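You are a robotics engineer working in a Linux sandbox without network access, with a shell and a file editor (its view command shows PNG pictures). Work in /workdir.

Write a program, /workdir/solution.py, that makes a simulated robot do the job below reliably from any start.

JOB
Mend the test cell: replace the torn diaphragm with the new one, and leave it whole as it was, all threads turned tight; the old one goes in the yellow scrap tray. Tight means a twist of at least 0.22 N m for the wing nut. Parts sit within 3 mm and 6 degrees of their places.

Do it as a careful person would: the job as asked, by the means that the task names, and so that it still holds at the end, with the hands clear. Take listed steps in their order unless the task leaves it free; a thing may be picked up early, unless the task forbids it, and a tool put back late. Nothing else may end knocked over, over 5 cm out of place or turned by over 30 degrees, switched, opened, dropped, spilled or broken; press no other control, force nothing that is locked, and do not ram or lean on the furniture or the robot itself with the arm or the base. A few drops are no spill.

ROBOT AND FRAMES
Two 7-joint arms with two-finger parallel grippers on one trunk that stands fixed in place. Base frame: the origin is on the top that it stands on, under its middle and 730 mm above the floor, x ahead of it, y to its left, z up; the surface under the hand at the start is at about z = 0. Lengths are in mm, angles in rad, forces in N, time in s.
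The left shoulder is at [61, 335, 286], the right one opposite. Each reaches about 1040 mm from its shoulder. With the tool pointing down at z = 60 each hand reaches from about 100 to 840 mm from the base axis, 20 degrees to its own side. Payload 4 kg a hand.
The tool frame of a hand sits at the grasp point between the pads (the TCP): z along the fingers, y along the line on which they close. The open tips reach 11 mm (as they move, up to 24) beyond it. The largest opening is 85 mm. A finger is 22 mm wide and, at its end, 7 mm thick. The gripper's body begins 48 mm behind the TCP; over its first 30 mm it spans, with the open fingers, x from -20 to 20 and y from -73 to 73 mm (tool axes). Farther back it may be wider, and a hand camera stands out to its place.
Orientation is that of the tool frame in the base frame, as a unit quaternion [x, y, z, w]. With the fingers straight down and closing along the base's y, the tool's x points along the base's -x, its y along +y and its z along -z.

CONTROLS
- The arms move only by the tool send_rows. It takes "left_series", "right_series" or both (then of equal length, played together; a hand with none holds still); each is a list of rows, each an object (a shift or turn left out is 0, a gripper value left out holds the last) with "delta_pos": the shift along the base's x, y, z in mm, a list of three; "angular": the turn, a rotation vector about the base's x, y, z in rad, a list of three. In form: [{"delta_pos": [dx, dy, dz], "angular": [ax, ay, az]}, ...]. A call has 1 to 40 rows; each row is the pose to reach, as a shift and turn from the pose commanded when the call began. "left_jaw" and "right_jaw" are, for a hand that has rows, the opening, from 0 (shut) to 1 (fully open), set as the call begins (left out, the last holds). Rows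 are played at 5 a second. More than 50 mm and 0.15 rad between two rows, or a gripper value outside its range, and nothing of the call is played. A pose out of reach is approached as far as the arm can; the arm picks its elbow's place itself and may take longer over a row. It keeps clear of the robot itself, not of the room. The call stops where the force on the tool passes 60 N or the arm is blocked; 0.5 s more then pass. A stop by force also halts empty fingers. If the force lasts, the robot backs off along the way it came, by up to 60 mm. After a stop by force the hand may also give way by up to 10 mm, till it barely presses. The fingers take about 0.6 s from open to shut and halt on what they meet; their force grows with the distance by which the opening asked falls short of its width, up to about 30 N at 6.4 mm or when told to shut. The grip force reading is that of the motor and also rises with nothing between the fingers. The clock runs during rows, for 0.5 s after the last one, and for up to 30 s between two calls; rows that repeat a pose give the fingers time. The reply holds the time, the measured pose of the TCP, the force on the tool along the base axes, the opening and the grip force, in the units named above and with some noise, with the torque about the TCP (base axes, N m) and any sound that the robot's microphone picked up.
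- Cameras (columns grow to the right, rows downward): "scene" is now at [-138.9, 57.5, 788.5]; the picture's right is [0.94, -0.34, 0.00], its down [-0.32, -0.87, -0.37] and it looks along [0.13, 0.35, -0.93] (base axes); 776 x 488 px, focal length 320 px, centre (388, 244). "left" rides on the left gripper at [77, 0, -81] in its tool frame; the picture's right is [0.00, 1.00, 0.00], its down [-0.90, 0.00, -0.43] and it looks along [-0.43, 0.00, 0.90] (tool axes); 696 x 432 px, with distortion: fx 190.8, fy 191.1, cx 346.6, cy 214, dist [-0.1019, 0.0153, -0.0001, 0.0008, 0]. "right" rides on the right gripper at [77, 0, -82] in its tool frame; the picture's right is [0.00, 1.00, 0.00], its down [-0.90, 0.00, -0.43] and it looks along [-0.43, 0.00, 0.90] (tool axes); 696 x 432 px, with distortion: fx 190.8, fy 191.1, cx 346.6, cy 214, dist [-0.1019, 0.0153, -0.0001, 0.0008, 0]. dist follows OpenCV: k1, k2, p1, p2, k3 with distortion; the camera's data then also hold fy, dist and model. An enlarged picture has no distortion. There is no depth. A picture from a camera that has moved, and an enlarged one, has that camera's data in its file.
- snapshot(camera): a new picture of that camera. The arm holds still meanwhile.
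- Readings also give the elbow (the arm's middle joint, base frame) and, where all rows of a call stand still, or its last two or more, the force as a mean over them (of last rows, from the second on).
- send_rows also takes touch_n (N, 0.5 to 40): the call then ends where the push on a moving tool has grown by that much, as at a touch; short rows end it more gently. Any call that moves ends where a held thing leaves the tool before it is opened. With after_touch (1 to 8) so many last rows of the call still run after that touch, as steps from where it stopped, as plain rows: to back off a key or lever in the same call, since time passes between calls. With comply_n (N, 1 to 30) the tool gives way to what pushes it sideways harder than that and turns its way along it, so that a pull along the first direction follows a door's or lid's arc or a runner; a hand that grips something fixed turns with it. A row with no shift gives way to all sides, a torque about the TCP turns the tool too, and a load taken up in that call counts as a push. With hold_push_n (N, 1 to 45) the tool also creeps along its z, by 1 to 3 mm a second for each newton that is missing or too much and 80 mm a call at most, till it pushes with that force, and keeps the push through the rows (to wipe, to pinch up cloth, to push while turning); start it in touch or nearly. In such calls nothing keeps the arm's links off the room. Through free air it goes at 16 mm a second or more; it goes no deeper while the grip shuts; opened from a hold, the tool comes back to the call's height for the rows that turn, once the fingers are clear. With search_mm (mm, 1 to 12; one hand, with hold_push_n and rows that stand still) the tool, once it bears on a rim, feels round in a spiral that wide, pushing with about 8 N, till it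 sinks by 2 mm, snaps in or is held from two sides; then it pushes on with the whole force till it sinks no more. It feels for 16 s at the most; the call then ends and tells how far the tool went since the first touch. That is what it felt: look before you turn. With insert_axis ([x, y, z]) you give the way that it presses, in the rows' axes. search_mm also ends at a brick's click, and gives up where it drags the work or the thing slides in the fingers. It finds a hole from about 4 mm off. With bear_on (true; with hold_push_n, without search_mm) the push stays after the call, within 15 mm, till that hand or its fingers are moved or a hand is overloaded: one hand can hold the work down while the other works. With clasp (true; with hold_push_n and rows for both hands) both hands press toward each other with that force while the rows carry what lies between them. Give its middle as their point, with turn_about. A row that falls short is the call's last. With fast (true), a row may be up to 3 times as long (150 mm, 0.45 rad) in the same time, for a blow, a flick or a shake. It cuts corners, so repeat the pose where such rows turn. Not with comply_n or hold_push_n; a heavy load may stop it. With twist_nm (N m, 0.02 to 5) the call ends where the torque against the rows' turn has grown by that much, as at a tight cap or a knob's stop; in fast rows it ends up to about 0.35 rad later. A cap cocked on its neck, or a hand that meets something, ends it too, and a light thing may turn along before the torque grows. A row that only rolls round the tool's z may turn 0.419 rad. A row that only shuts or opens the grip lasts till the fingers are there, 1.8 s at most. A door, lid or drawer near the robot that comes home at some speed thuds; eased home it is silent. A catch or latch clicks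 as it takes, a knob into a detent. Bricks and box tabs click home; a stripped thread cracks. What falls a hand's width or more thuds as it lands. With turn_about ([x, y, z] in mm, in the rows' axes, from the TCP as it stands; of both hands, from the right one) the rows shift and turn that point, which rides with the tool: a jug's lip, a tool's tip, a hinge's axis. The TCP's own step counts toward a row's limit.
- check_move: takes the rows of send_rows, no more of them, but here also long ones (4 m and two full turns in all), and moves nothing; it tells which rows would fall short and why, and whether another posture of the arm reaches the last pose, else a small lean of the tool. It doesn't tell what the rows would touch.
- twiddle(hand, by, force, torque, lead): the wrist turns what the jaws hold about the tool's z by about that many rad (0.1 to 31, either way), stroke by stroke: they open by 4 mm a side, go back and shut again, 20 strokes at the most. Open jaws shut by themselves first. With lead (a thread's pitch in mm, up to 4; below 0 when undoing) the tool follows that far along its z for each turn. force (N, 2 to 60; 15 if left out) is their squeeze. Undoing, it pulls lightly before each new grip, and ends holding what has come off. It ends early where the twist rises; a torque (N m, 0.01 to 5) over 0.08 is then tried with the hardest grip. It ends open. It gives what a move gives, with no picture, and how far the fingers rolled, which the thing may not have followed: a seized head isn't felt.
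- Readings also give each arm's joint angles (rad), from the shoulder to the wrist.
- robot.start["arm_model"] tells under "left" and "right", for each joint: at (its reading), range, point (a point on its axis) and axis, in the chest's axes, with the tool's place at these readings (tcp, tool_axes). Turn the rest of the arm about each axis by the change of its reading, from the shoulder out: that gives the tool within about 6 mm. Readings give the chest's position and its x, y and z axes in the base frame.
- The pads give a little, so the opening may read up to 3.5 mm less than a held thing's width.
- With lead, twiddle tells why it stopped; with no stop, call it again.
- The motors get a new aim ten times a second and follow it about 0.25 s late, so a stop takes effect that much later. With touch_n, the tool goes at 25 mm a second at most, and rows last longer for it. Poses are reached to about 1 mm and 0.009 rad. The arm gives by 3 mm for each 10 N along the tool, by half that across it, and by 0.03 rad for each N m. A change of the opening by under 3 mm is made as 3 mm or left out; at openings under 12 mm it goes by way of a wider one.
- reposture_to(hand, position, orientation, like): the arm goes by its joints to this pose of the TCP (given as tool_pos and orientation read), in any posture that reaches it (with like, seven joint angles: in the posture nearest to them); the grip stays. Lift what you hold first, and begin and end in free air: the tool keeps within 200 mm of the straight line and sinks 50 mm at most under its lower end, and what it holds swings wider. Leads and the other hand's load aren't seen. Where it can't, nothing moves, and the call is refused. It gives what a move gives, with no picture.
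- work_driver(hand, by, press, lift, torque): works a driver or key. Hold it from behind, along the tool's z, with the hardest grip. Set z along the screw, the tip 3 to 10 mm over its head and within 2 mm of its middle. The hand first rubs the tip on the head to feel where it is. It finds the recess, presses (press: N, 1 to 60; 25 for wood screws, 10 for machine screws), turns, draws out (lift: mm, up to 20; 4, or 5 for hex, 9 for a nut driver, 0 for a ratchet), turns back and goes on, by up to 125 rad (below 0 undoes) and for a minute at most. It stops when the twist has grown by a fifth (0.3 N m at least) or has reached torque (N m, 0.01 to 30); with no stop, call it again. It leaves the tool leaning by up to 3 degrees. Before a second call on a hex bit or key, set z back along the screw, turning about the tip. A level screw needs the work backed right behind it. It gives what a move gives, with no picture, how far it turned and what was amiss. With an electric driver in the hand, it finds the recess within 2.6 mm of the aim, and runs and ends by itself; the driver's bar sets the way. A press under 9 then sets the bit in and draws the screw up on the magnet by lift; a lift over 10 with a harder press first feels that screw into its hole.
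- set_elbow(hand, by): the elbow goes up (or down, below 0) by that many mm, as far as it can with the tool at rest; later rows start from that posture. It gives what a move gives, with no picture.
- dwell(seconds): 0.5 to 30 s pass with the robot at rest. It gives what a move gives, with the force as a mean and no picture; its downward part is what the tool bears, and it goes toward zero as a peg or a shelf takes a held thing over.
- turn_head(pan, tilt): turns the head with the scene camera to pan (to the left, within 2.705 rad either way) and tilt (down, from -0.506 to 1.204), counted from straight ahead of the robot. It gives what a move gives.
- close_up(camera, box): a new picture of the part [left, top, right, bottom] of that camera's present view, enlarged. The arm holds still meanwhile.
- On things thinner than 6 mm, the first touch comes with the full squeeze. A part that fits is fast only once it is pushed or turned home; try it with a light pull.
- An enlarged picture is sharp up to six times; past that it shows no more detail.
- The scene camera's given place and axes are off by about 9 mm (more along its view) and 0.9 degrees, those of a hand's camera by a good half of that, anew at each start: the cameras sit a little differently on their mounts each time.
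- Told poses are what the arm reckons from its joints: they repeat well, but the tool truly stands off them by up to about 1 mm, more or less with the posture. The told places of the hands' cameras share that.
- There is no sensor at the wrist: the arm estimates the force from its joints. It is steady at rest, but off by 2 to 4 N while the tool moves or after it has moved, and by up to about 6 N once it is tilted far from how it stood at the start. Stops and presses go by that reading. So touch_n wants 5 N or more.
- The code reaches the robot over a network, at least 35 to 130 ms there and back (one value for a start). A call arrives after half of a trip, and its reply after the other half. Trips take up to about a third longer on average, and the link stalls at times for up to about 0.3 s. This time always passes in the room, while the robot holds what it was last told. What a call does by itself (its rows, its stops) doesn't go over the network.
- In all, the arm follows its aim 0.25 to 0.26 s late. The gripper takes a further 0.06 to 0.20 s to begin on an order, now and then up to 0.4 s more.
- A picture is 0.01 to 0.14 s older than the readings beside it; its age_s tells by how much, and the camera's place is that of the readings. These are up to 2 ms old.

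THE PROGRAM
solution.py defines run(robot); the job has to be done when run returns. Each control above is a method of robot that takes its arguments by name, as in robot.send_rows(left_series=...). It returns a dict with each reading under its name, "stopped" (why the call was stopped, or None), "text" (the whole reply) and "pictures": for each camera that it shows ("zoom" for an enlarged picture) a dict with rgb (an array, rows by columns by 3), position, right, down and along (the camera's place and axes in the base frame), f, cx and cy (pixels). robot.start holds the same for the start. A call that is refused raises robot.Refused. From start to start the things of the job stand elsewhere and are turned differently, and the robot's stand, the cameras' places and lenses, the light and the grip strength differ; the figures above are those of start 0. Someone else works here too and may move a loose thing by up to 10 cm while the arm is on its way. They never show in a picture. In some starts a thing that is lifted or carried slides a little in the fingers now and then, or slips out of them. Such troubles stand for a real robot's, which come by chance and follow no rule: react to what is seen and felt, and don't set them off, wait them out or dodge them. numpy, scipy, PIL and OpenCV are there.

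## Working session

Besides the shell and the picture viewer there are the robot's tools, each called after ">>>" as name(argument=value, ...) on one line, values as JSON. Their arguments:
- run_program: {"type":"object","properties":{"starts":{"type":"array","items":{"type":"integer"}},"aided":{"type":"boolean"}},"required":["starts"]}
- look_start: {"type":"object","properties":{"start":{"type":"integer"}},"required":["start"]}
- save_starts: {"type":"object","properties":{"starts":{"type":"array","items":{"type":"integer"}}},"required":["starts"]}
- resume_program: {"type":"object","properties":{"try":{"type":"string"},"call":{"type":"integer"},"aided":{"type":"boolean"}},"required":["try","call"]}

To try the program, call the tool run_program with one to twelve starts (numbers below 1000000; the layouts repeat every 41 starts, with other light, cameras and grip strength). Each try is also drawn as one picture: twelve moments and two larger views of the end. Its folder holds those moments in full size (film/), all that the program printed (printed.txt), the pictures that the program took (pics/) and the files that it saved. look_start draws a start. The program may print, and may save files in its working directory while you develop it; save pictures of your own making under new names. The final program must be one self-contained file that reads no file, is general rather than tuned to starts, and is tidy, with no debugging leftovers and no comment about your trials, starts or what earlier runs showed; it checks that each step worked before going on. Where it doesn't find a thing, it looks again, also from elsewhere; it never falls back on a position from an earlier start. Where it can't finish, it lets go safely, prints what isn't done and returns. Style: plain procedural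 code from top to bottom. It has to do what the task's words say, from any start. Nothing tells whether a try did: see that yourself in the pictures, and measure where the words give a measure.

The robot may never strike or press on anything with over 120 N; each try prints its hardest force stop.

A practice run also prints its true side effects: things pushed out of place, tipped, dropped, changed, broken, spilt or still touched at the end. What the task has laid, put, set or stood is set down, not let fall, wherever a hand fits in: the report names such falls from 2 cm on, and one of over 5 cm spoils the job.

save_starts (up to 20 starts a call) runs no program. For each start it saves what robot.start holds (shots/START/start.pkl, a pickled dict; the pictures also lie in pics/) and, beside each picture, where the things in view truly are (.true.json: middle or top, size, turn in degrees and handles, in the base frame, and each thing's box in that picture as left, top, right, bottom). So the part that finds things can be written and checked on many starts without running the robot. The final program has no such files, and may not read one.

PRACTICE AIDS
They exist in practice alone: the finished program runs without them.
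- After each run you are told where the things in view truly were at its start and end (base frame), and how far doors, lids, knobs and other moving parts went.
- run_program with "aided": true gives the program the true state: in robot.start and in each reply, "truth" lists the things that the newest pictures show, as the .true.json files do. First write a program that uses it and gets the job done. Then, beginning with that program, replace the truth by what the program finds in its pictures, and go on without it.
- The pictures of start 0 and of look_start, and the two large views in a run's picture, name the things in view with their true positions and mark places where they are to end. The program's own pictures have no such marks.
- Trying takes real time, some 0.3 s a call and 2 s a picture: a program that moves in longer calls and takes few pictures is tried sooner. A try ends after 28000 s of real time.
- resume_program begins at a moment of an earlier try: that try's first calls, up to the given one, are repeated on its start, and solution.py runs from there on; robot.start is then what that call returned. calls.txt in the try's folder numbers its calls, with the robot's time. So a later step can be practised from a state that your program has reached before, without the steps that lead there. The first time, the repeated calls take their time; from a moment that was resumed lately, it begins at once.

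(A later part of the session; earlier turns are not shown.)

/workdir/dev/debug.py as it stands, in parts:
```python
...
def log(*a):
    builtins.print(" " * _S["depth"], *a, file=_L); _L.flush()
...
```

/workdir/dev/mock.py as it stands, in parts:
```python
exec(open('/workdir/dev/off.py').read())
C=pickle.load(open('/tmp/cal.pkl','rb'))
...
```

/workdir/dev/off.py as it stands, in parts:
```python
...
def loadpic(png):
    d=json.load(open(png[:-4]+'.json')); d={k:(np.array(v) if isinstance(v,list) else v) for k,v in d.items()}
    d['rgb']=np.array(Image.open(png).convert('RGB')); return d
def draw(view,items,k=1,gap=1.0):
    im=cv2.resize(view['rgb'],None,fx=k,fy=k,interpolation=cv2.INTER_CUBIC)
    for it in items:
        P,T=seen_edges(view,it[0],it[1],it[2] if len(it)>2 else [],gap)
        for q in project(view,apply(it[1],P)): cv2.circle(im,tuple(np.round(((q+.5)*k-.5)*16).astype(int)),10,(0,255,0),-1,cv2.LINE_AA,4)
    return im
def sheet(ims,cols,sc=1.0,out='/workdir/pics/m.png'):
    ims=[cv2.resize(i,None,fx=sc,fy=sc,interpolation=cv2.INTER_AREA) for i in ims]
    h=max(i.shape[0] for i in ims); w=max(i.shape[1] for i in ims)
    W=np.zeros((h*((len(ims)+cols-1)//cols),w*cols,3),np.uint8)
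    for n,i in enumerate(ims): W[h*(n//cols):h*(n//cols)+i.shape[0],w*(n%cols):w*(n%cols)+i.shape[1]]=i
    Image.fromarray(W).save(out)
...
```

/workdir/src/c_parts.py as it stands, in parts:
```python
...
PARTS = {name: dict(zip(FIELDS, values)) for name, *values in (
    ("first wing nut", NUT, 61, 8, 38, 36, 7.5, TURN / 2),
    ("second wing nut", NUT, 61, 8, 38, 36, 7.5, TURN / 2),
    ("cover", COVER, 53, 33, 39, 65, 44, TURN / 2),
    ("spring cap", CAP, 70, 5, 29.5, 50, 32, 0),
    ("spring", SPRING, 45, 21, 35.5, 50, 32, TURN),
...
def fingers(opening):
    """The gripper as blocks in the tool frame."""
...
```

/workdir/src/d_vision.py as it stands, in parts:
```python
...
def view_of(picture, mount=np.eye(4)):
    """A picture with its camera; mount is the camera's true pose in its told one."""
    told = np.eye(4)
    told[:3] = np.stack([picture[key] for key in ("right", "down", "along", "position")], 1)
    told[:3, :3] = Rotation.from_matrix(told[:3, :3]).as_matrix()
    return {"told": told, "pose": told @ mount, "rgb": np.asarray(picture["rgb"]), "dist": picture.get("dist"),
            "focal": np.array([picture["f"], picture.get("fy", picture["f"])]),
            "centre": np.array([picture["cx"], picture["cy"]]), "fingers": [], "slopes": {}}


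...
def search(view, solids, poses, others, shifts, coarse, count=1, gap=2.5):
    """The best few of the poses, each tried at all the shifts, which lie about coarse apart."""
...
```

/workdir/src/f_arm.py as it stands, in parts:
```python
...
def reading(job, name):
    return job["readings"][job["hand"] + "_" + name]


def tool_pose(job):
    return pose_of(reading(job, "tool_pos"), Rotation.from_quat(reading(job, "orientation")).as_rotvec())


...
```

>>> run_program(starts=[0,1,2,3,4,7,10,12,15,17,23,39], aided=true)

```text
start 0: the program ran to its end; ended at 50 s after 38 calls; force stops 0; side effects: none; picture: runs/016_start0/film.png
truly, at the start (base frame, mm): new diaphragm middle [5.0, 247.0, 10.0], turned 50.0 degrees; clamp ring middle [85.0, 156.0, 46.0], turned -135.0 degrees; cell cover middle [85.0, 156.0, 72.0], turned -135.0 degrees; wing nut middle [133.0, 204.0, 75.0], turned -135.0 degrees; wing nut middle [37.0, 107.0, 75.0], turned -135.0 degrees; yellow scrap tray top [251.0, 279.0, 4.0], turned -135.0 degrees; leaflet middle [270.0, -27.0, 133.0], turned -131.0 degrees; air hose middle [388.0, 516.0, 3.0]; hose plug middle [471.0, 567.0, 8.0], turned -32.0 degrees; hose plug middle [440.0, 598.0, 8.0], turned 103.0 degrees; air hose middle [318.0, 586.0, 3.0]; hose plug middle [400.0, 638.0, 8.0], turned -19.0 degrees; hose plug middle [369.0, 669.0, 8.0], turned 122.0 degrees; scrap tray middle [251.0, 279.0, 14.0], turned -135.0 degrees
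truly, at the end (base frame, mm): new diaphragm middle [5.0, 247.0, 10.0], turned 50.0 degrees; cell cover middle [85.0, 156.0, 72.0], turned -135.0 degrees; wing nut middle [133.0, 204.0, 75.0], turned -135.0 degrees; wing nut middle [37.0, 107.0, 75.0], turned -135.0 degrees; yellow scrap tray top [251.0, 279.0, 4.0], turned -135.0 degrees; leaflet middle [270.0, -27.0, 133.0], turned -131.0 degrees; scrap tray middle [251.0, 279.0, 14.0], turned -135.0 degrees; hose plug middle [400.0, 638.0, 8.0], turned -19.0 degrees; hose plug middle [440.0, 598.0, 8.0], turned 103.0 degrees; hose plug middle [369.0, 669.0, 8.0], turned 122.0 degrees; hose plug middle [471.0, 567.0, 8.0], turned -32.0 degrees; air hose middle [318.0, 586.0, 3.0]; air hose middle [388.0, 516.0, 3.0]
Stopped: the hand can't turn the first wing nut. Not done: open the cell; put the torn diaphragm in the tray; fit the new diaphragm; put the cell together; tighten the wing nuts.
The hand could not be cleared away: 1.0023529411764707 is not a number from 0 to 1.

start 1: the program ran to its end; ended at 224 s after 99 calls; force stops 0; side effects: none; picture: runs/016_start1/film.png
truly, at the start (base frame, mm): new diaphragm middle [81.0, 86.0, 10.0], turned -63.0 degrees; clamp ring middle [226.0, 226.0, 46.0], turned -135.0 degrees; cell cover middle [226.0, 226.0, 72.0], turned -135.0 degrees; wing nut middle [274.0, 274.0, 75.0], turned -135.0 degrees; wing nut middle [178.0, 178.0, 75.0], turned -135.0 degrees; yellow scrap tray top [392.0, 350.0, 4.0], turned -135.0 degrees; leaflet middle [418.0, 64.0, 133.0], turned -127.0 degrees; scrap tray middle [392.0, 350.0, 14.0], turned -135.0 degrees; air hose middle [459.0, 657.0, 3.0]; air hose middle [530.0, 587.0, 3.0]
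truly, at the end (base frame, mm): new diaphragm middle [81.0, 86.0, 10.0], turned -63.0 degrees; cell cover middle [226.0, 226.0, 72.0], turned -135.0 degrees; wing nut middle [274.0, 274.0, 75.0], turned -135.0 degrees; wing nut middle [304.0, 205.0, 14.0], turned 165.0 degrees; yellow scrap tray top [392.0, 350.0, 4.0], turned -135.0 degrees; leaflet middle [418.0, 64.0, 133.0], turned -127.0 degrees; scrap tray middle [392.0, 350.0, 14.0], turned -135.0 degrees
Stopped: the first wing nut could not be set in place. Not done: open the cell; put the torn diaphragm in the tray; fit the new diaphragm; put the cell together; tighten the wing nuts.

start 2: the program ran to its end; ended at 272 s after 141 calls; force stops 0; side effects: none; picture: runs/016_start2/film.png
truly, at the start (base frame, mm): new diaphragm middle [55.0, 141.0, 10.0], turned 129.0 degrees; clamp ring middle [226.0, 226.0, 46.0], turned -135.0 degrees; cell cover middle [226.0, 226.0, 72.0], turned -135.0 degrees; wing nut middle [274.0, 274.0, 75.0], turned -135.0 degrees; wing nut middle [178.0, 178.0, 75.0], turned -135.0 degrees; yellow scrap tray top [392.0, 350.0, 4.0], turned -135.0 degrees; leaflet middle [423.0, 62.0, 133.0], turned -128.0 degrees; air hose middle [459.0, 657.0, 3.0]; air hose middle [530.0, 587.0, 3.0]; scrap tray middle [392.0, 350.0, 14.0], turned -135.0 degrees; hose plug middle [542.0, 708.0, 8.0], turned -19.0 degrees; hose plug middle [511.0, 740.0, 8.0], turned 122.0 degrees; hose plug middle [581.0, 669.0, 8.0], turned 103.0 degrees; hose plug middle [612.0, 638.0, 8.0], turned -32.0 degrees
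truly, at the end (base frame, mm): new diaphragm middle [55.0, 141.0, 10.0], turned 129.0 degrees; clamp ring middle [226.0, 226.0, 46.0], turned -135.0 degrees; cell cover middle [226.0, 226.0, 72.0], turned -135.0 degrees; wing nut middle [274.0, 274.0, 75.0], turned -135.0 degrees; wing nut middle [334.0, 224.0, 14.0], turned 75.0 degrees; yellow scrap tray top [392.0, 350.0, 4.0], turned -135.0 degrees; leaflet middle [423.0, 62.0, 133.0], turned -128.0 degrees; scrap tray middle [392.0, 350.0, 14.0], turned -135.0 degrees
Stopped: the first wing nut could not be set in place. Not done: open the cell; put the torn diaphragm in the tray; fit the new diaphragm; put the cell together; tighten the wing nuts.

start 3: the program ran to its end; ended at 229 s after 146 calls; force stops 0; side effects: none; picture: runs/016_start3/film.png
truly, at the start (base frame, mm): new diaphragm middle [284.0, 144.0, 10.0], turned 14.0 degrees; clamp ring middle [156.0, 156.0, 46.0], turned -135.0 degrees; cell cover middle [156.0, 156.0, 72.0], turned -135.0 degrees; wing nut middle [204.0, 204.0, 75.0], turned -135.0 degrees; wing nut middle [107.0, 107.0, 75.0], turned -135.0 degrees; yellow scrap tray top [322.0, 279.0, 4.0], turned -135.0 degrees; leaflet middle [417.0, 44.0, 133.0], turned -139.0 degrees; air hose middle [388.0, 586.0, 3.0]; air hose middle [459.0, 516.0, 3.0]; hose plug middle [471.0, 638.0, 8.0], turned -19.0 degrees; hose plug middle [511.0, 598.0, 8.0], turned 103.0 degrees; hose plug middle [440.0, 669.0, 8.0], turned 122.0 degrees; hose plug middle [542.0, 567.0, 8.0], turned -32.0 degrees; scrap tray middle [322.0, 279.0, 14.0], turned -135.0 degrees
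truly, at the end (base frame, mm): new diaphragm middle [284.0, 144.0, 10.0], turned 14.0 degrees; clamp ring middle [156.0, 156.0, 46.0], turned -135.0 degrees; cell cover middle [156.0, 156.0, 72.0], turned -135.0 degrees; wing nut middle [204.0, 204.0, 75.0], turned -135.0 degrees; wing nut middle [217.0, 304.0, 14.0], turned 16.0 degrees; yellow scrap tray top [322.0, 279.0, 4.0], turned -135.0 degrees; scrap tray middle [322.0, 279.0, 14.0], turned -135.0 degrees; leaflet middle [417.0, 44.0, 133.0], turned -139.0 degrees; air hose middle [459.0, 516.0, 3.0]; air hose middle [388.0, 586.0, 3.0]; hose plug middle [440.0, 669.0, 8.0], turned 122.0 degrees
The first wing nut has slipped out of the fingers.
Stopped: the first wing nut was not found within reach. Not done: open the cell; put the torn diaphragm in the tray; fit the new diaphragm; put the cell together; tighten the wing nuts.

start 4: the program ran to its end; ended at 1078 s after 777 calls; force stops 0; side effects: none; picture: runs/016_start4/film.png
truly, at the start (base frame, mm): new diaphragm middle [41.0, 211.0, 10.0], turned -75.0 degrees; clamp ring middle [156.0, 156.0, 46.0], turned -135.0 degrees; cell cover middle [156.0, 156.0, 72.0], turned -135.0 degrees; wing nut middle [204.0, 204.0, 75.0], turned -135.0 degrees; wing nut middle [107.0, 107.0, 75.0], turned -135.0 degrees; yellow scrap tray top [322.0, 279.0, 4.0], turned -135.0 degrees; leaflet middle [431.0, 50.0, 133.0], turned -143.0 degrees; air hose middle [459.0, 516.0, 3.0]; air hose middle [388.0, 586.0, 3.0]; hose plug middle [511.0, 598.0, 8.0], turned 103.0 degrees; hose plug middle [542.0, 567.0, 8.0], turned -32.0 degrees; hose plug middle [471.0, 638.0, 8.0], turned -19.0 degrees; hose plug middle [440.0, 669.0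, 8.0], turned 122.0 degrees; scrap tray middle [322.0, 279.0, 14.0], turned -135.0 degrees
truly, at the end (base frame, mm): cell cover middle [155.0, 156.0, 72.0], turned -135.0 degrees; wing nut middle [177.0, 319.0, 8.0], turned -68.0 degrees; wing nut middle [107.0, 107.0, 77.0], turned -26.0 degrees; torn diaphragm middle [322.0, 281.0, 14.0], turned -151.0 degrees; yellow scrap tray top [322.0, 279.0, 4.0], turned -135.0 degrees; leaflet middle [431.0, 50.0, 133.0], turned -143.0 degrees; scrap tray middle [322.0, 279.0, 14.0], turned -135.0 degrees; hose plug middle [440.0, 669.0, 8.0], turned 122.0 degrees; air hose middle [388.0, 586.0, 3.0]
Stopped: the jaws missed the wings of the second wing nut. Not done: tighten the wing nuts.
The second wing nut has slipped out of the fingers.

start 7: the program ran to its end; ended at 488 s after 296 calls; force stops 1, the hardest at 60 N; side effects: none; picture: runs/016_start7/film.png
truly, at the start (base frame, mm): new diaphragm middle [323.0, -608.0, 10.0], turned -28.0 degrees; clamp ring middle [339.0, -481.0, 46.0], turned -45.0 degrees; cell cover middle [339.0, -481.0, 72.0], turned -45.0 degrees; wing nut middle [291.0, -433.0, 75.0], turned -45.0 degrees; wing nut middle [388.0, -529.0, 75.0], turned -45.0 degrees; yellow scrap tray top [216.0, -315.0, 4.0], turned -45.0 degrees; leaflet middle [560.0, -266.0, 133.0], turned -51.0 degrees; scrap tray middle [216.0, -315.0, 14.0], turned -45.0 degrees
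truly, at the end (base frame, mm): new diaphragm middle [323.0, -608.0, 10.0], turned -28.0 degrees; clamp ring middle [340.0, -481.0, 46.0], turned -45.0 degrees; cell cover middle [339.0, -481.0, 72.0], turned -45.0 degrees; wing nut middle [366.0, -381.0, 14.0], turned -45.0 degrees; wing nut middle [260.0, -517.0, 14.0], turned -151.0 degrees; yellow scrap tray top [216.0, -315.0, 4.0], turned -45.0 degrees; scrap tray middle [216.0, -315.0, 14.0], turned -45.0 degrees; leaflet middle [560.0, -266.0, 133.0], turned -51.0 degrees
Stopped: the second wing nut could not be set in place. Not done: open the cell; put the torn diaphragm in the tray; fit the new diaphragm; put the cell together; tighten the wing nuts.

start 10: the program ran to its end; ended at 265 s after 128 calls; force stops 1, the hardest at 60 N; side effects: none; picture: runs/016_start10/film.png
truly, at the start (base frame, mm): new diaphragm middle [260.0, 175.0, 10.0], turned 179.0 degrees; clamp ring middle [156.0, 226.0, 46.0], turned -135.0 degrees; cell cover middle [156.0, 226.0, 72.0], turned -135.0 degrees; wing nut middle [204.0, 274.0, 75.0], turned -135.0 degrees; wing nut middle [107.0, 178.0, 75.0], turned -135.0 degrees; yellow scrap tray top [322.0, 350.0, 4.0], turned -135.0 degrees; leaflet middle [346.0, 4.0, 133.0], turned -140.0 degrees; air hose middle [459.0, 587.0, 3.0]; scrap tray middle [322.0, 350.0, 14.0], turned -135.0 degrees; air hose middle [388.0, 657.0, 3.0]; hose plug middle [542.0, 638.0, 8.0], turned -32.0 degrees; hose plug middle [511.0, 669.0, 8.0], turned 103.0 degrees; hose plug middle [471.0, 708.0, 8.0], turned -19.0 degrees; hose plug middle [440.0, 740.0, 8.0], turned 122.0 degrees
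truly, at the end (base frame, mm): new diaphragm middle [260.0, 175.0, 10.0], turned 179.0 degrees; cell cover middle [156.0, 226.0, 72.0], turned -135.0 degrees; wing nut middle [204.0, 274.0, 75.0], turned -135.0 degrees; wing nut middle [333.0, 232.0, 14.0], turned 60.0 degrees; yellow scrap tray top [322.0, 350.0, 4.0], turned -135.0 degrees; scrap tray middle [322.0, 350.0, 14.0], turned -135.0 degrees; leaflet middle [346.0, 4.0, 133.0], turned -140.0 degrees; air hose middle [459.0, 587.0, 3.0]
Stopped: the first wing nut could not be set in place. Not done: open the cell; put the torn diaphragm in the tray; fit the new diaphragm; put the cell together; tighten the wing nuts.

start 12: the program ran to its end; ended at 336 s after 410 calls; force stops 0; side effects: none; picture: runs/016_start12/film.png
truly, at the start (base frame, mm): new diaphragm middle [267.0, 179.0, 10.0], turned -4.0 degrees; clamp ring middle [156.0, 226.0, 46.0], turned -135.0 degrees; cell cover middle [156.0, 226.0, 72.0], turned -135.0 degrees; wing nut middle [204.0, 274.0, 75.0], turned -135.0 degrees; wing nut middle [107.0, 178.0, 75.0], turned -135.0 degrees; yellow scrap tray top [322.0, 350.0, 4.0], turned -135.0 degrees; leaflet middle [391.0, 77.0, 133.0], turned -136.0 degrees; air hose middle [459.0, 587.0, 3.0]; scrap tray middle [322.0, 350.0, 14.0], turned -135.0 degrees; hose plug middle [542.0, 638.0, 8.0], turned -32.0 degrees; air hose middle [388.0, 657.0, 3.0]; hose plug middle [511.0, 669.0, 8.0], turned 103.0 degrees; hose plug middle [471.0, 708.0, 8.0], turned -19.0 degrees
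truly, at the end (base frame, mm): new diaphragm middle [267.0, 179.0, 10.0], turned -4.0 degrees; clamp ring middle [156.0, 226.0, 46.0], turned -135.0 degrees; cell cover middle [156.0, 226.0, 72.0], turned -135.0 degrees; wing nut middle [204.0, 274.0, 82.0], turned 147.0 degrees; wing nut middle [156.0, 127.0, 14.0], turned -30.0 degrees; yellow scrap tray top [322.0, 350.0, 4.0], turned -135.0 degrees; scrap tray middle [322.0, 350.0, 14.0], turned -135.0 degrees; leaflet middle [391.0, 77.0, 133.0], turned -136.0 degrees; air hose middle [459.0, 587.0, 3.0]; air hose middle [388.0, 657.0, 3.0]
Stopped: the second wing nut could not be set in place. Not done: open the cell; put the torn diaphragm in the tray; fit the new diaphragm; put the cell together; tighten the wing nuts.

start 15: the program ran to its end; ended at 599 s after 669 calls; force stops 0; side effects: none; picture: runs/016_start15/film.png
truly, at the start (base frame, mm): new diaphragm middle [68.0, 78.0, 10.0], turned -91.0 degrees; clamp ring middle [226.0, 226.0, 46.0], turned -135.0 degrees; cell cover middle [226.0, 226.0, 72.0], turned -135.0 degrees; wing nut middle [274.0, 274.0, 75.0], turned -135.0 degrees; wing nut middle [178.0, 178.0, 75.0], turned -135.0 degrees; yellow scrap tray top [392.0, 350.0, 4.0], turned -135.0 degrees; leaflet middle [510.0, 149.0, 133.0], turned -139.0 degrees; scrap tray middle [392.0, 350.0, 14.0], turned -135.0 degrees; air hose middle [530.0, 587.0, 3.0]; air hose middle [459.0, 657.0, 3.0]; hose plug middle [612.0, 638.0, 8.0], turned -32.0 degrees; hose plug middle [581.0, 669.0, 8.0], turned 103.0 degrees; hose plug middle [542.0, 708.0, 8.0], turned -19.0 degrees; hose plug middle [511.0, 740.0, 8.0], turned 122.0 degrees
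truly, at the end (base frame, mm): new diaphragm middle [68.0, 78.0, 10.0], turned -91.0 degrees; clamp ring middle [-77.0, 164.0, 7.0], turned -134.0 degrees; piston middle [9.0, 178.0, 14.0], turned -149.0 degrees; spring middle [79.0, 165.0, 15.0], turned -121.0 degrees; spring cap middle [155.0, 85.0, 8.0], turned -135.0 degrees; cell cover middle [220.0, 347.0, 19.0], turned -134.0 degrees; wing nut middle [220.0, 119.0, 14.0], turned 150.0 degrees; wing nut middle [326.0, 212.0, 14.0], turned 14.0 degrees; torn diaphragm middle [391.0, 345.0, 14.0], turned -148.0 degrees; yellow scrap tray top [395.0, 354.0, 4.0], turned -135.0 degrees; scrap tray middle [395.0, 354.0, 14.0], turned -135.0 degrees; leaflet middle [510.0, 149.0, 133.0], turned -139.0 degrees; air hose middle [530.0, 587.0, 3.0]; air hose middle [459.0, 657.0, 3.0]; hose plug middle [612.0, 638.0, 8.0], turned -32.0 degrees; hose plug middle [581.0, 669.0, 8.0], turned 103.0 degrees
Stopped: the torn diaphragm could not be set in place. Not done: put the torn diaphragm in the tray; fit the new diaphragm; put the cell together; tighten the wing nuts.

start 17: the program ran to its end; ended at 331 s after 407 calls; force stops 0; side effects: none; picture: runs/016_start17/film.png
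truly, at the start (base frame, mm): new diaphragm middle [287.0, 210.0, 10.0], turned 18.0 degrees; clamp ring middle [156.0, 226.0, 46.0], turned -135.0 degrees; cell cover middle [156.0, 226.0, 72.0], turned -135.0 degrees; wing nut middle [204.0, 274.0, 75.0], turned -135.0 degrees; wing nut middle [107.0, 178.0, 75.0], turned -135.0 degrees; yellow scrap tray top [322.0, 350.0, 4.0], turned -135.0 degrees; leaflet middle [336.0, 6.0, 133.0], turned -127.0 degrees; air hose middle [459.0, 587.0, 3.0]; hose plug middle [542.0, 638.0, 8.0], turned -32.0 degrees; hose plug middle [511.0, 669.0, 8.0], turned 103.0 degrees; air hose middle [388.0, 657.0, 3.0]; hose plug middle [471.0, 708.0, 8.0], turned -19.0 degrees; scrap tray middle [322.0, 350.0, 14.0], turned -135.0 degrees; hose plug middle [440.0, 740.0, 8.0], turned 122.0 degrees
truly, at the end (base frame, mm): new diaphragm middle [287.0, 210.0, 10.0], turned 18.0 degrees; clamp ring middle [156.0, 226.0, 46.0], turned -135.0 degrees; cell cover middle [156.0, 226.0, 72.0], turned -135.0 degrees; wing nut middle [204.0, 274.0, 82.0], turned 147.0 degrees; wing nut middle [143.0, 113.0, 14.0], turned -30.0 degrees; yellow scrap tray top [322.0, 350.0, 4.0], turned -135.0 degrees; scrap tray middle [322.0, 350.0, 14.0], turned -135.0 degrees; leaflet middle [336.0, 6.0, 133.0], turned -127.0 degrees; air hose middle [459.0, 587.0, 3.0]; air hose middle [388.0, 657.0, 3.0]; hose plug middle [440.0, 740.0, 8.0], turned 122.0 degrees
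Stopped: the second wing nut could not be set in place. Not done: open the cell; put the torn diaphragm in the tray; fit the new diaphragm; put the cell together; tighten the wing nuts.

start 23: the program ran to its end; ended at 401 s after 460 calls; force stops 0; side effects: none; picture: runs/016_start23/film.png
truly, at the start (base frame, mm): new diaphragm middle [89.0, 58.0, 10.0], turned 39.0 degrees; clamp ring middle [156.0, 226.0, 46.0], turned -135.0 degrees; cell cover middle [156.0, 226.0, 72.0], turned -135.0 degrees; wing nut middle [204.0, 274.0, 75.0], turned -135.0 degrees; wing nut middle [107.0, 178.0, 75.0], turned -135.0 degrees; yellow scrap tray top [322.0, 350.0, 4.0], turned -135.0 degrees; leaflet middle [392.0, 83.0, 133.0], turned -122.0 degrees; air hose middle [459.0, 587.0, 3.0]; air hose middle [388.0, 657.0, 3.0]; scrap tray middle [322.0, 350.0, 14.0], turned -135.0 degrees; hose plug middle [511.0, 669.0, 8.0], turned 103.0 degrees; hose plug middle [471.0, 708.0, 8.0], turned -19.0 degrees; hose plug middle [542.0, 638.0, 8.0], turned -32.0 degrees; hose plug middle [440.0, 740.0, 8.0], turned 122.0 degrees
truly, at the end (base frame, mm): new diaphragm middle [89.0, 58.0, 10.0], turned 39.0 degrees; cell cover middle [156.0, 227.0, 72.0], turned -135.0 degrees; wing nut middle [157.0, 128.0, 14.0], turned 150.0 degrees; wing nut middle [255.0, 199.0, 14.0], turned 30.0 degrees; yellow scrap tray top [322.0, 350.0, 4.0], turned -135.0 degrees; scrap tray middle [322.0, 350.0, 14.0], turned -135.0 degrees; leaflet middle [392.0, 83.0, 133.0], turned -122.0 degrees
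Stopped: the cover could not be set in place. Not done: open the cell; put the torn diaphragm in the tray; fit the new diaphragm; put the cell together; tighten the wing nuts.

start 39: the program ran to its end; ended at 1215 s after 982 calls; force stops 0; side effects: none; picture: runs/016_start39/film.png
truly, at the start (base frame, mm): new diaphragm middle [258.0, -544.0, 10.0], turned -113.0 degrees; clamp ring middle [339.0, -481.0, 46.0], turned -45.0 degrees; cell cover middle [339.0, -481.0, 72.0], turned -45.0 degrees; wing nut middle [291.0, -433.0, 75.0], turned -45.0 degrees; wing nut middle [387.0, -529.0, 75.0], turned -45.0 degrees; yellow scrap tray top [216.0, -315.0, 4.0], turned -45.0 degrees; leaflet middle [415.0, -206.0, 133.0], turned -47.0 degrees; scrap tray middle [216.0, -315.0, 14.0], turned -45.0 degrees
truly, at the end (base frame, mm): new diaphragm middle [339.0, -480.0, 46.0], turned -84.0 degrees; clamp ring middle [340.0, -481.0, 46.0], turned -47.0 degrees; cell cover middle [339.0, -481.0, 72.0], turned -46.0 degrees; wing nut middle [291.0, -433.0, 76.0], turned -97.0 degrees; wing nut middle [388.0, -529.0, 74.0], turned -123.0 degrees; torn diaphragm middle [218.0, -314.0, 14.0], turned -104.0 degrees; yellow scrap tray top [216.0, -315.0, 4.0], turned -45.0 degrees; leaflet middle [415.0, -206.0, 133.0], turned -47.0 degrees; scrap tray middle [216.0, -315.0, 14.0], turned -45.0 degrees; stud cap middle [608.0, -809.0, 12.0], turned -43.0 degrees; blanking plug middle [655.0, -763.0, 12.0], turned -56.0 degrees; stud cap middle [561.0, -855.0, 12.0], turned -35.0 degrees; cable grommet middle [515.0, -901.0, 15.0], turned -37.0 degrees
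The test cell is mended and the torn diaphragm lies in the tray.
```

```bash
cd /workdir; cat > dev/lg.sh <<'EOF'
#!/bin/bash
# lg.sh run start from to  : log lines between call numbers
awk -v a=$3 -v b=$4 '{ if (match($0,/#[0-9]+/)) n=substr($0,RSTART+1,RLENGTH-1)+0; if (n>=a && n<=b) print }' runs/$1_start$2/log.txt | sed -E 's/ +/ /g; s/the force on the tool changed by as much as was asked/TOUCH/; s/; the commanded pose is now the measured one//; s/\(right hand\)//; s/stopped in row/STOP/; s/np.float64//g; s/checks 0 //; s/array//g' | cut -c1-${5:-200}
EOF
chmod +x dev/lg.sh; dev/lg.sh 016 1 0 200 | grep -v "o 46\.\|Tz.* o 7.9 .*j7 [0-9.-]* *$" | head -70
```

```text
 > survey [] #0
 > cell_seen_from_above [] #0
 #1 send2 t15 [369.9 69.2 350.2] az-180.0 F [-2.0, 0.8, -0.7] Tz 0.29 o 85.1 e661 j3 0.01 j7 2.24 
 #2 send1 t16 [351.5 486.4 400. ] az-179.9 F [0.1, 0.5, -0.7] Tz -0.05 o 85.1 e706 j3 0.31 j7 -2.63 
 #3 send16 t20 [ 56.3 830.3 400.5] az-117.7 F [-0.1, -0.5, -1.3] Tz 0.11 o 85.1 e648 j3 0.80 j7 -2.39 
 #5 send16 t24 [243.5 217. 348.9] az59.8 F [-1.2, -0.3, -0.4] Tz 0.13 o 85.1 e607 j3 0.42 j7 -0.07 
 #6 send2 t25 [227.1 235.7 351.3] az45.0 F [-0.7, -1.8, -0.7] Tz 0.0 o 85.1 e594 j3 0.45 j7 -0.36 
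 < cell_seen_from_above [] #8 True q [0.58] checks 1 cpu 2.1
 > measure_cell [] #8
 #10 send8 t29 [229. 222.5 239.7] az105.0 F [-2.7, 0.5, 0.0] Tz 0.1 o 85.1 e609 j3 0.24 j7 0.66 
 #14 send8 t32 [272.3 264.2 240.3] az44.3 F [-2.2, 0.0, 1.6] Tz 0.1 o 85.1 e555 j3 0.46 j7 -0.29 
 #18 send3 t34 [186. 179.9 239.6] az44.5 F [-0.7, 1.5, 0.6] Tz 0.28 o 85.1 e637 j3 0.47 j7 -0.35 
 #22 send3 t35 [215.3 208.1 149.7] az45.0 F [-1.6, -0.1, 0.7] Tz 0.21 o 85.1 e592 j3 0.45 j7 -0.26 
 #26 send10 t38 [228.3 222. 150.7] az-25.5 F [-1.1, -0.9, 0.7] Tz 0.0 o 85.1 e564 j3 0.73 j7 -1.34 
 #27 set_0 t40 [228.6 222.6 150.8] az-25.4 F [0.0, 0.5, 1.5] Tz -0.06 o 85.1 e588 j3 0.27 j7 -1.58 
 #31 send9 t43 [228.4 221.8 149.3] az-90.5 F [-1.5, 1.0, 0.9] Tz 0.09 o 85.1 e577 j3 0.54 j7 -2.57 
 #35 send3 t45 [229.2 222.1 240.4] az-90.4 F [-1.1, -0.2, 0.4] Tz 0.08 o 85.1 e600 j3 0.56 j7 -2.62 
 #36 send1 t46 [229.1 222.1 240.4] az-90.4 F [-1.1, -0.2, 0.4] Tz 0.08 o 85.1 e599 j3 0.56 j7 -2.62 
 residual 0.33732131425447476 7
 < measure_cell [] #38 True checks 7 cpu 5.4
 < survey [] #38 False {'cell': (([226.55, 226.02, 0. ]), 45.0), 'tray': (([393.05, 349.52, 0. ]), 45.0), 'new diaphragm': (([81.55, 85.02, 0. ]), 90.0)}[-1.78 -0.45 1.99] checks 8 cpu 23.1
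 > unscrew ['first wing nut'] #38
 > reach_nut ['first wing nut'] #38
 < stroke_start ['first wing nut'] #39 -0.5779963636039542 checks 1 cpu 0.0
 #40 send16 t56 [187.8 186.5 161. ] az27.7 F [-2.2, 0.0, 2.8] Tz 0.14 o 36.3 e620 j3 0.03 j7 -0.83 
 #41 send4 t57 [178.9 178.2 142.3] az57.0 F [-0.9, -0.5, 1.9] Tz 0.38 o 36.3 e619 j3 -0.10 j7 -0.41 
 < locate ['first wing nut'] #42 True q [0.5, 0.44, 0.33] at [178.31 177.56 61. ] err [ 0.31 -0.44 0. ] yaw 44.5 true -135.0 tilt 0/0.0 cpu 0.8
 #43 send2 t59 [178.4 178.2 142.5] az44.0 F [-1.6, -0.4, 1.3] Tz 0.11 o 36.3 e620 j3 -0.05 j7 -0.60 
 #44 send1 t60 [178.1 177.2 120.2] az44.5 F [-1.7, -0.2, 2.6] Tz 0.1 o 36.3 e611 j3 -0.05 j7 -0.59 
 #45 send1 t60 [178.2 178.2 121.4] az44.5 F [-1.6, -0.2, 1.2] Tz 0.12 o 36.3 e612 j3 -0.04 j7 -0.60 
 #46 send1 t61 [178.2 178.2 121.4] az44.6 F [-1.4, -0.6, 1.1] Tz 0.07 o 36.3 e613 j3 -0.05 j7 -0.59 
 #47 send1 t62 [178.4 178.2 120.3] az44.6 F [-1.2, -1.0, 1.2] Tz 0.33 o 36.3 e612 j3 -0.05 j7 -0.59 
 #48 send5 t64 [178.6 177.2 99.2] az44.6 F [-0.8, 0.1, 3.5] Tz 0.24 o 36.3 e604 j3 -0.05 j7 -0.59 {'touch_n': 12} 
 < reach_nut ['first wing nut'] #48 False checks 1 cpu 0.9
 < comes_off [] #72 False cpu 0.0
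 < comes_off [] #76 False cpu 0.0
 < comes_off [] #79 True cpu 0.0
 < unscrew ['first wing nut'] #80 False checks 1 cpu 1.1
 > carry ['first wing nut', 'parking'] #80
 > bring ['first wing nut', 'parking'] #80
 < look_in_hand ['first wing nut'] #85 True q [0.36, 0.44, 0.42] at [-1.52 0.19 26.28] err [ 1.52 0.24 11.51] yaw 15.1 true 15.0 tilt 0/12.2 cpu 0.4
 > lower_onto ['first wing nut'] #85
 < lower_onto ['first wing nut'] #86 False cpu 0.0
 < look_in_hand ['first wing nut'] #93 True q [0.35, 0.46, 0.38] at [ 1.01 0.09 20.49] err [ 1.33 -0.16 17.78] yaw 164.9 true 165.0 tilt 12/7.7 cpu 0.3
 > lower_onto ['first wing nut'] #93
 < lower_onto ['first wing nut'] #94 False cpu 0.0
 < bring ['first wing nut', 'parking'] #95 False checks 2 cpu 3.4
 > park_held [] #95
 > bring ['first wing nut', 'parking'] #95
 < bring ['first wing nut', 'parking'] #95 False cpu 2.1
 < park_held [] #95 False cpu 2.1
 > bring ['first wing nut', 'parking'] #95
 < bring ['first wing nut', 'parking'] #95 False cpu 2.0
 > park_held [] #95
 > bring ['first wing nut', 'parking'] #95
 < bring ['first wing nut', 'parking'] #95 False cpu 2.0
 < park_held [] #95 False cpu 2.0
 > bring ['first wing nut', 'parking'] #95
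 < bring ['first wing nut', 'parking'] #95 False cpu 2.5
 > park_held [] #95
 > bring ['first wing nut', 'parking'] #95
 < bring ['first wing nut', 'parking'] #95 False cpu 2.2
 < park_held [] #95 False cpu 2.2
 > bring ['first wing nut', 'parking'] #95
 < bring ['first wing nut', 'parking'] #95 False cpu 2.3
 > park_held [] #95
 > bring ['first wing nut', 'parking'] #95
 < bring ['first wing nut', 'parking'] #95 False cpu 2.2
 < park_held [] #95 False cpu 2.2
 > bring ['first wing nut', 'parking'] #95
```

```bash
cd /workdir; cat > dev/fits.sh <<'EOF'
#!/bin/bash
# fits.sh run what pattern
for d in runs/$1_start*; do grep -h "< $2" $d/log.txt | grep "$3" | sed -E "s/^ *< [a-z_]+ /${d##*start} /; s/ +/ /g; s/checks 0 cpu.*//; s/first wing nut/n1/; s/second wing nut/n2/; s/[]['\"]//g" ; done
EOF
chmod +x dev/fits.sh; dev/fits.sh 016 look_in_hand . | grep -v " n[12] " | cut -c1-120; dev/fits.sh 016 look_in_hand nut | cut -c1-120 | head -30; ls runs/016_start1/pics | tr '\n' ' '
```

```text
15 cover #173 True q 0.3, 0.41, 0.25 at -0.05 0.6 38.6  err 0.86 0.15 1.3  yaw 44.8 true -135.0 tilt 0/0.2 
15 spring cap #199 True q 0.65, 0.73, 0.73 at  0.13 0.55 28.25 err  0.16 -0.26 0.45 yaw 45.3 true -134.0 tilt 1/0.7 
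15 spring #224 True q 0.43, 0.48, 0.5 at -1.46 0.01 39.78 err -0.29 -3.05 -4.42 yaw 0.4 true -120.0 tilt 1/4.2 
15 piston #256 True q 0.22, 0.52, 0.45 at -3.58 0.18 41.15 err -1.22 -1.72 -0.78 yaw 29.6 true -149.0 tilt 1/1.7 
15 clamp ring #286 True q 0.54, 0.5, 0.52 at -0.29 0.49 25.47 err  0.1 -1.16 -0.07 yaw 45.3 true -134.0 tilt 1/0.5 
15 torn diaphragm #339 True q 0.33, 0.49, 0.49 at -0.8 0.39 30.67 err  1.31 -0.08 1.91 yaw 30.0 true -148.0 tilt 1/3.5 
39 cover #175 True q 0.47, 0.5, 0.42 at -0.36 0.15 39.64 err  0.07 -1.08 0.06 yaw -44.4 true -45.0 tilt 0/0.2 
39 spring cap #201 True q 0.5, 0.66, 0.39 at  0.97 0.47 28.34 err -0.12 -1.6 1.16 yaw -75.2 true -75.0 tilt 0/0.7 
39 spring #226 True q 0.43, 0.51, 0.48 at -3.31 0.14 42.05 err -1.29 3.46 -6.53 yaw 89.4 true -60.0 tilt 0/1.5 
39 piston #251 True q 0.51, 0.52, 0.49 at -0.16 0.04 39.19 err -0.21 0.2 0.11 yaw -60.0 true -60.0 tilt 0/0.1 
39 clamp ring #276 True q 0.4, 0.62, 0.46 at  3.19 0.44 21.73 err  0.68 -3.3 4.28 yaw -60.6 true -60.0 tilt 0/2.5 
39 clamp ring #286 True q 0.36, 0.45, 0.36 at  0.88 0.4 23.76 err  0.78 -1.26 1.92 yaw -60.1 true -60.0 tilt 0/0.6 
39 clamp ring #296 True q 0.45, 0.47, 0.6 at  3.54 0.43 21.08 err  0.48 -4.18 3.96 yaw -60.0 true -60.0 tilt 0/1.9 
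39 clamp ring #306 True q 0.41, 0.59, 0.59 at  3.91 0.02 21.04 err  1.51 -3.48 4.41 yaw -45.4 true -45.0 tilt 0/2.4 
39 clamp ring #316 True q 0.4, 0.45, 0.38 at  4.17 0.6 21.06 err  1.05 -3.76 4.09 yaw -60.3 true -60.0 tilt 0/0.2 
39 clamp ring #325 True q 0.37, 0.58, 0.43 at  3.94 0.13 20.79 err  0.83 -4.14 3.58 yaw -60.2 true -60.0 tilt 0/2.3 
39 clamp ring #335 True q 0.38, 0.57, 0.57 at  4.17 0.16 20.78 err  1.1 -3.91 3.32 yaw -60.0 true -60.0 tilt 0/1.8 
39 clamp ring #345 True q 0.35, 0.54, 0.4 at  3.96 0.25 20.45 err  1.91 -2.88 3.67 yaw -45.1 true -45.0 tilt 0/1.7 
39 clamp ring #355 True q 0.34, 0.44, 0.59 at  4.97 0.56 20.49 err  0.74 -3.99 3.51 yaw -60.3 true -60.0 tilt 0/1.5 
39 clamp ring #365 True q 0.36, 0.51, 0.58 at  4.71 0.23 20.53 err  0.6 -4.64 3.24 yaw -60.0 true -60.0 tilt 0/1.7 
39 clamp ring #375 True q 0.37, 0.58, 0.38 at  4.75 0.26 20.93 err  0.12 -4.13 3.36 yaw -60.0 true -60.0 tilt 0/1.4 
39 clamp ring #385 True q 0.39, 0.37, 0.34 at  4.75 0.68 20.92 err  1.59 -3.91 2.71 yaw -45.3 true -45.0 tilt 0/0.4 
39 clamp ring #395 True q 0.3, 0.43, 0.35 at  3.38 0.17 22.22 err  0.16 -1.49 1.08 yaw -60.5 true -60.0 tilt 1/1.2 
39 clamp ring #421 True q 0.33, 0.62, 0.62 at  3.35 0.23 21.53 err  0.66 -2.96 4.17 yaw -60.5 true -60.0 tilt 1/2.3 
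39 clamp ring #431 True q 0.43, 0.59, 0.6 at  3.56 0.19 20.9  err  0.13 -3.89 4.17 yaw -61.0 true -60.0 tilt 0/2.0 
39 clamp ring #441 True q 0.39, 0.46, 0.58 at  4.31 0.33 20.69 err  0.42 -4.27 3.75 yaw -61.0 true -60.0 tilt 0/2.3 
39 clamp ring #451 True q 0.37, 0.43, 0.4 at  2.17 0.19 23.11 err  0.83 -2.03 1.39 yaw -45.9 true -45.0 tilt 0/0.9 
39 torn diaphragm #513 True q 0.3, 0.41, 0.38 at  3.19 0.18 29.86 err  0.17 -0.81 1.27 yaw -44.8 true -44.0 tilt 1/4.3 
39 torn diaphragm #564 True q 0.48, 0.57, 0.53 at -2.41 -0.02 31.31 err -0.03 -0.47 1.3  yaw -104.9 true -104.0 tilt 1/0
39 new diaphragm #591 True q 0.44, 0.51, 0.5 at  1.28 0.11 29.67 err -0.13 -0.95 0.73 yaw 75.0 true -83.0 tilt 0/0.7 
39 clamp ring #617 True q 0.37, 0.44, 0.38 at  1.54 0.3 23.43 err  1.37 -1.2 2.48 yaw -46.0 true -45.0 tilt 0/1.2 
39 piston #657 True q 0.47, 0.46, 0.48 at -0.73 0.19 39.29 err 0.2 0.21 0.31 yaw -44.8 true -45.0 tilt 0/0.2 
39 spring #684 True q 0.38, 0.48, 0.5 at -3.57 0.19 40.51 err -1.46 2.86 -5.41 yaw -166.7 true -45.0 tilt 1/1.4 
39 spring cap #760 True q 0.5, 0.71, 0.71 at  0.05 0.31 27.55 err  0.32 -0.62 1.15 yaw -29.9 true -30.0 tilt 1/0.3 
39 cover #786 True q 0.49, 0.54, 0.48 at -0.53 0.25 38.78 err -0.27 -0.61 -0.18 yaw -44.6 true -45.0 tilt 0/0.4 
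4 cover #177 True q 0.42, 0.42, 0.38 at -1.49 -0.36 38.67 err -1.73 -0.18 -0.17 yaw 30.0 true -150.0 tilt 0/0.3 
4 spring cap #204 True q 0.63, 0.67, 0.67 at  0.15 0.02 29.67 err -0.94 -0.16 0.23 yaw 15.0 true -165.0 tilt 0/0.1 
4 spring #229 True q 0.27, 0.4, 0.34 at -3.75 -0.26 40.1  err -4.14 -1.68 -5.33 yaw -30.3 true -150.0 tilt 0/3.8 
4 piston #263 True q 0.48, 0.42, 0.39 at -0.8 0.44 39.08 err -1.67 -0.35 -0.28 yaw -0.1 true -180.0 tilt 0/0.2 
4 clamp ring #288 True q 0.45, 0.56, 0.46 at  1.12 -0.49 24.52 err -0.36 -0.47 0.68 yaw 105.4 true -75.0 tilt 0/0.7 
4 torn diaphragm #312 True q 0.33, 0.39, 0.37 at -0.19 0.27 31.1  err -1.05 -0.48 0.2  yaw 29.8 true -151.0 tilt 1/0.2 
4 new diaphragm #342 True q 0.28, 0.38, 0.37 at  1.15 -0.47 30.04 err -0.26 0.55 2.17 yaw -179.6 true 16.0 tilt 0/1.1 
4 clamp ring #369 True q 0.56, 0.56, 0.48 at -1.19 -0.35 26.12 err -0.89 -0.91 0.37 yaw 45.4 true -135.0 tilt 0/0.2 
4 piston #399 True q 0.18, 0.29, 0.29 at -4.57 -0.15 48.76 err -4.59 -3.9 -8.98 yaw 60.4 true -120.0 tilt 0/7.5 
4 piston #504 True q 0.19, 0.42, 0.42 at  0.77 -0.08 37.66 err -1.35 -1.17 0.14 yaw 60.5 true -120.0 tilt 1/1.3 
4 spring #529 True q 0.31, 0.4, 0.36 at -3.57 -0.04 40.99 err -3.61 -3.26 -5.59 yaw 73.7 true -136.0 tilt 0/0.5 
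4 spring #630 True q 0.24, 0.36, 0.44 at -5.49 -0.27 33.08 err -0.88 -0.8 -1.2  yaw 75.0 true -136.0 tilt 24/21.6 
4 spring cap #658 True q 0.57, 0.61, 0.61 at -0.37 -0.2 29.27 err -0.83 -0.51 0.33 yaw 45.2 true -135.0 tilt 0/0.3 
4 cover #684 True q 0.27, 0.47, 0.41 at  0.19 -0.02 37.08 err -0.86 -0.3 0.62 yaw 44.8 true -135.0 tilt 0/0.2 
1 n1 #85 True q 0.36, 0.44, 0.42 at -1.52 0.19 26.28 err  1.52 0.24 11.51 yaw 15.1 true 15.0 tilt 0/12.2 
1 n1 #93 True q 0.35, 0.46, 0.38 at  1.01 0.09 20.49 err  1.33 -0.16 17.78 yaw 164.9 true 165.0 tilt 12/7.7 
10 n1 #81 True q 0.26, 0.39, 0.41 at -4.78 0.28 28.15 err -0.72 -0.09 8.84 yaw -28.9 true -29.0 tilt 0/15.1 
10 n1 #88 True q 0.43, 0.39, 0.44 at -4.65 -0.16 28.15 err  2.91 -1.93 7.52 yaw 135.7 true 135.0 tilt 15/0.2 
10 n1 #95 True q 0.41, 0.45, 0.45 at -4.45 -0.05 28.15 err -2.62 -0.41 6.68 yaw 0.6 true 0.0 tilt 14/0.1 
10 n1 #101 True q 0.41, 0.42, 0.43 at -4.53 0.22 28.15 err -2.12 0.13 7.07 yaw -13.9 true -15.0 tilt 14/0.4 
10 n1 #109 True q 0.44, 0.33, 0.46 at -4.71 0.21 28.15 err  2.62 -1.54 5.82 yaw 150.9 true 150.0 tilt 15/0.2 
10 n1 #115 True q 0.46, 0.41, 0.48 at -4.68 0.03 28.15 err  2.33 -2.45 6.12 yaw 135.9 true 135.0 tilt 15/0.2 
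10 n1 #121 True q 0.44, 0.47, 0.5 at  0.92 0.16 20.48 err -1.45 -4.12 13.71 yaw 60.7 true 60.0 tilt 15/19.6 
12 n1 #83 True q 0.41, 0.37, 0.42 at -0.41 -0.04 38.  err -1.15 -0.02 0.  yaw -29.9 true -30.0 tilt 0/0.3 
15 n1 #84 True q 0.33, 0.37, 0.36 at -0.62 -0.03 37.99 err -0.04 0.67 0.01 yaw 15.0 true 15.0 tilt 1/0.5 
15 n2 #147 True q 0.38, 0.52, 0.6 at  2.68 0.12 37.85 err  0.31 -0.29 -0.07 yaw -30.0 true 150.0 tilt 1/0.8 
17 n1 #81 True q 0.35, 0.39, 0.39 at -0.32 0.03 38.  err -0.79 0.23 0.2  yaw -29.5 true -30.0 tilt 1/0.7 
2 n1 #87 True q 0.46, 0.49, 0.52 at -7.36 0.13 29.7  err -2.29 -1.19 8.57 yaw 14.9 true 15.0 tilt 0/19.2 
2 n1 #94 True q 0.43, 0.4, 0.44 at -8.01 -0.15 29.69 err  1.55 -5.51 6.31 yaw 105.1 true 105.0 tilt 19/0.1 
2 n1 #99 True q 0.48, 0.57, 0.48 at -10.54 -0.08 23.49 err -6.69 -3.92 10.69 yaw 29.8 true 30.0 tilt 19/8.9 
2 n1 #105 True q 0.54, 0.53, 0.48 at -10.51 0.05 23.49 err -2.65 -8.15 9.03 yaw 74.8 true 75.0 tilt 27/0.1 
2 n1 #111 True q 0.5, 0.49, 0.4 at -10.56 -0.23 23.49 err -1.76 -8.94 7.3  yaw 74.8 true 75.0 tilt 27/0.2 
2 n1 #117 True q 0.56, 0.46, 0.5 at -10.82 0.18 23.48 err -7.08 -4.66 7.49 yaw 30.4 true 30.0 tilt 27/0.4 
2 n1 #123 True q 0.53, 0.5, 0.52 at -11.14 -0.02 23.48 err -2.58 -9.02 6.34 yaw 74.9 true 75.0 tilt 27/0.4 
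2 n1 #129 True q 0.44, 0.38, 0.44 at -10.95 -0.08 23.48 err  0.32 -9.23 6.33 yaw 89.8 true 90.0 tilt 27/0.1 
2 n1 #135 True q 0.32, 0.36, 0.39 at -3.62 -0.26 23.08 err -1.32 -6.78 9.16 yaw 73.4 true 75.0 tilt 28/19.5 
23 n1 #85 True q 0.41, 0.42, 0.45 at -0.93 0.22 37.99 err -0.97 -0.52 -0.89 yaw 31.2 true 30.0 tilt 0/0.3 
23 n2 #148 True q 0.41, 0.36, 0.43 at -0.56 -0.14 37.99 err -1.03 0.09 0.41 yaw -30.7 true 150.0 tilt 0/0.1 
3 n1 #86 True q 0.55, 0.55, 0.46 at -0.08 -0.14 38.  err  1.15 -0.67 0.4  yaw 0.6 true 0.0 tilt 0/0.4 
3 n1 #96 True q 0.44, 0.41, 0.31 at  0.73 0.1 38.  err 1.79 0.12 3.6  yaw 45.7 true 45.0 tilt 0/0.2 
3 n1 #106 True q 0.46, 0.45, 0.51 at  1.14 -0.14 38.  err  2.21 -0.27 3.8  yaw 1.6 true 0.0 tilt 0/0.4 
3 n1 #116 True q 0.48, 0.4, 0.47 at  1.4 0.07 38.  err 1.49 0.49 3.49 yaw 46.4 true 45.0 tilt 0/0.3 
3 n1 #123 True q 0.48, 0.38, 0.42 at  1.06 0.02 38.  err 2.3 0.73 3.4  yaw 15.8 true 16.0 tilt 0/0.4 
39 n1 #91 True q 0.4, 0.46, 0.45 at -2.12 0.12 38.9  err -0.67 0.5 -0.9  yaw -44.0 true -45.0 tilt 0/1.0 
000_left.json 000_left.png 000_right.json 000_right.png 000_scene.json 000_scene.png 009_right.json 009_right.png 011_zoom.json 011_zoom.png 014_right.json 014_right.png 015_zoom.json 015_zoom.png 019_right.json 019_right.png 020_zoom.json 020_zoom.png 023_right.json 023_right.png 024_zoom.json 024_zoom.png 027_right.json 027_right.png 028_zoom.json 028_zoom.png 033_right.json 033_right.png 034_zoom.json 034_zoom.png 037_right.json 037_right.png 038_zoom.json 038_zoom.png 043_right.json 043_right.png 044_zoom.json 044_zoom.png 050_zoom.json 050_zoom.png 107_zoom.json 107_zoom.png 116_zoom.json 116_zoom.png 
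```

```bash
cd /workdir; cat > dev/rep.py <<'EOF'
exec(open('/workdir/dev/off.py').read())
import re
TN={"first wing nut": "wing nut", "second wing nut": "wing nut", "cover": "cell cover", "tray": "scrap tray"}
def cases(run,what,pat='.',starts=None):
    for d in sorted(glob.glob(f'/workdir/runs/{run}_start*')):
        s=int(d.split('start')[1])
        if starts and s not in starts: continue
        Z=[(f,np.array(json.load(open(f))['position'])) for f in sorted(glob.glob(d+'/pics/*_zoom.json'),key=lambda f:int(os.path.basename(f).split('_')[0]))]
        if not os.path.exists(d+'/maps.pkl'): continue
        M=pickle.load(open(d+'/maps.pkl','rb')); k=7
        for l in open(d+'/log.txt'):
            m=re.match(r" *< (locate|look_in_hand) \['([a-z ]+)'\] #(\d+)",l)
            if not m: continue
            n=int(m[3])-1
            job=pickle.load(open(f'{d}/s{n:04d}_{m[1]}.pkl','rb'))|M
            cam=(tool_pose(job)@M['lens']['pose'])[:3,3]
            c=[i for i in range(k,len(Z)) if np.linalg.norm(Z[i][1]-cam)<0.45]
            if not c: continue
            k=c[0]+1
            if m[1]!=what or not re.search(pat,m[2]): continue
            e=re.search(r'err \[([^\]]+)\].*true (\S+) tilt (\S+)/',l)
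            job['line']=l.strip(); job['id']=f'{s}#{n+1} {m[2]}'; job['name']=m[2]; job['png']=Z[c[0]][0][:-5]+'.png'
            job['err']=np.array(e[1].split(),float) if e else None; job['tyaw']=float(e[2]) if e else None; job['ttilt']=float(e[3]) if e else None
            a=re.search(r'at \[([^\]]+)\]',l); job['at']=np.array(a[1].split(),float)
            yield job
def take_view(job,middle=None,half=0):
    job['view']=dict(view_of(loadpic(job['png']),job['mount']),fingers=[(fingers(reading(job,'opening')),tool_pose(job))]); return job['view']
def label(im,t): cv2.putText(im,t,(5,22),0,.8,(255,255,0),2); return im
EOF
cat > /tmp/t.py <<'EOF'
exec(open('/workdir/dev/rep.py').read())
want=['1#85','10#81','15#224','15#256','39#276','4#399','39#513','4#177','15#199']
ims=[]
for job in cases('016','look_in_hand',starts=[1,10,15,39,4]):
    if job['id'].split()[0] not in want: continue
    v=take_view(job); p=tool_pose(job)@job['held'][1]
    ims.append(label(draw(v,[(PARTS[job['name']]['solids'],p)],gap=.8),job['id']))
sheet(ims,3,.8)
EOF
python3 /tmp/t.py
```

```text
(no output)
```

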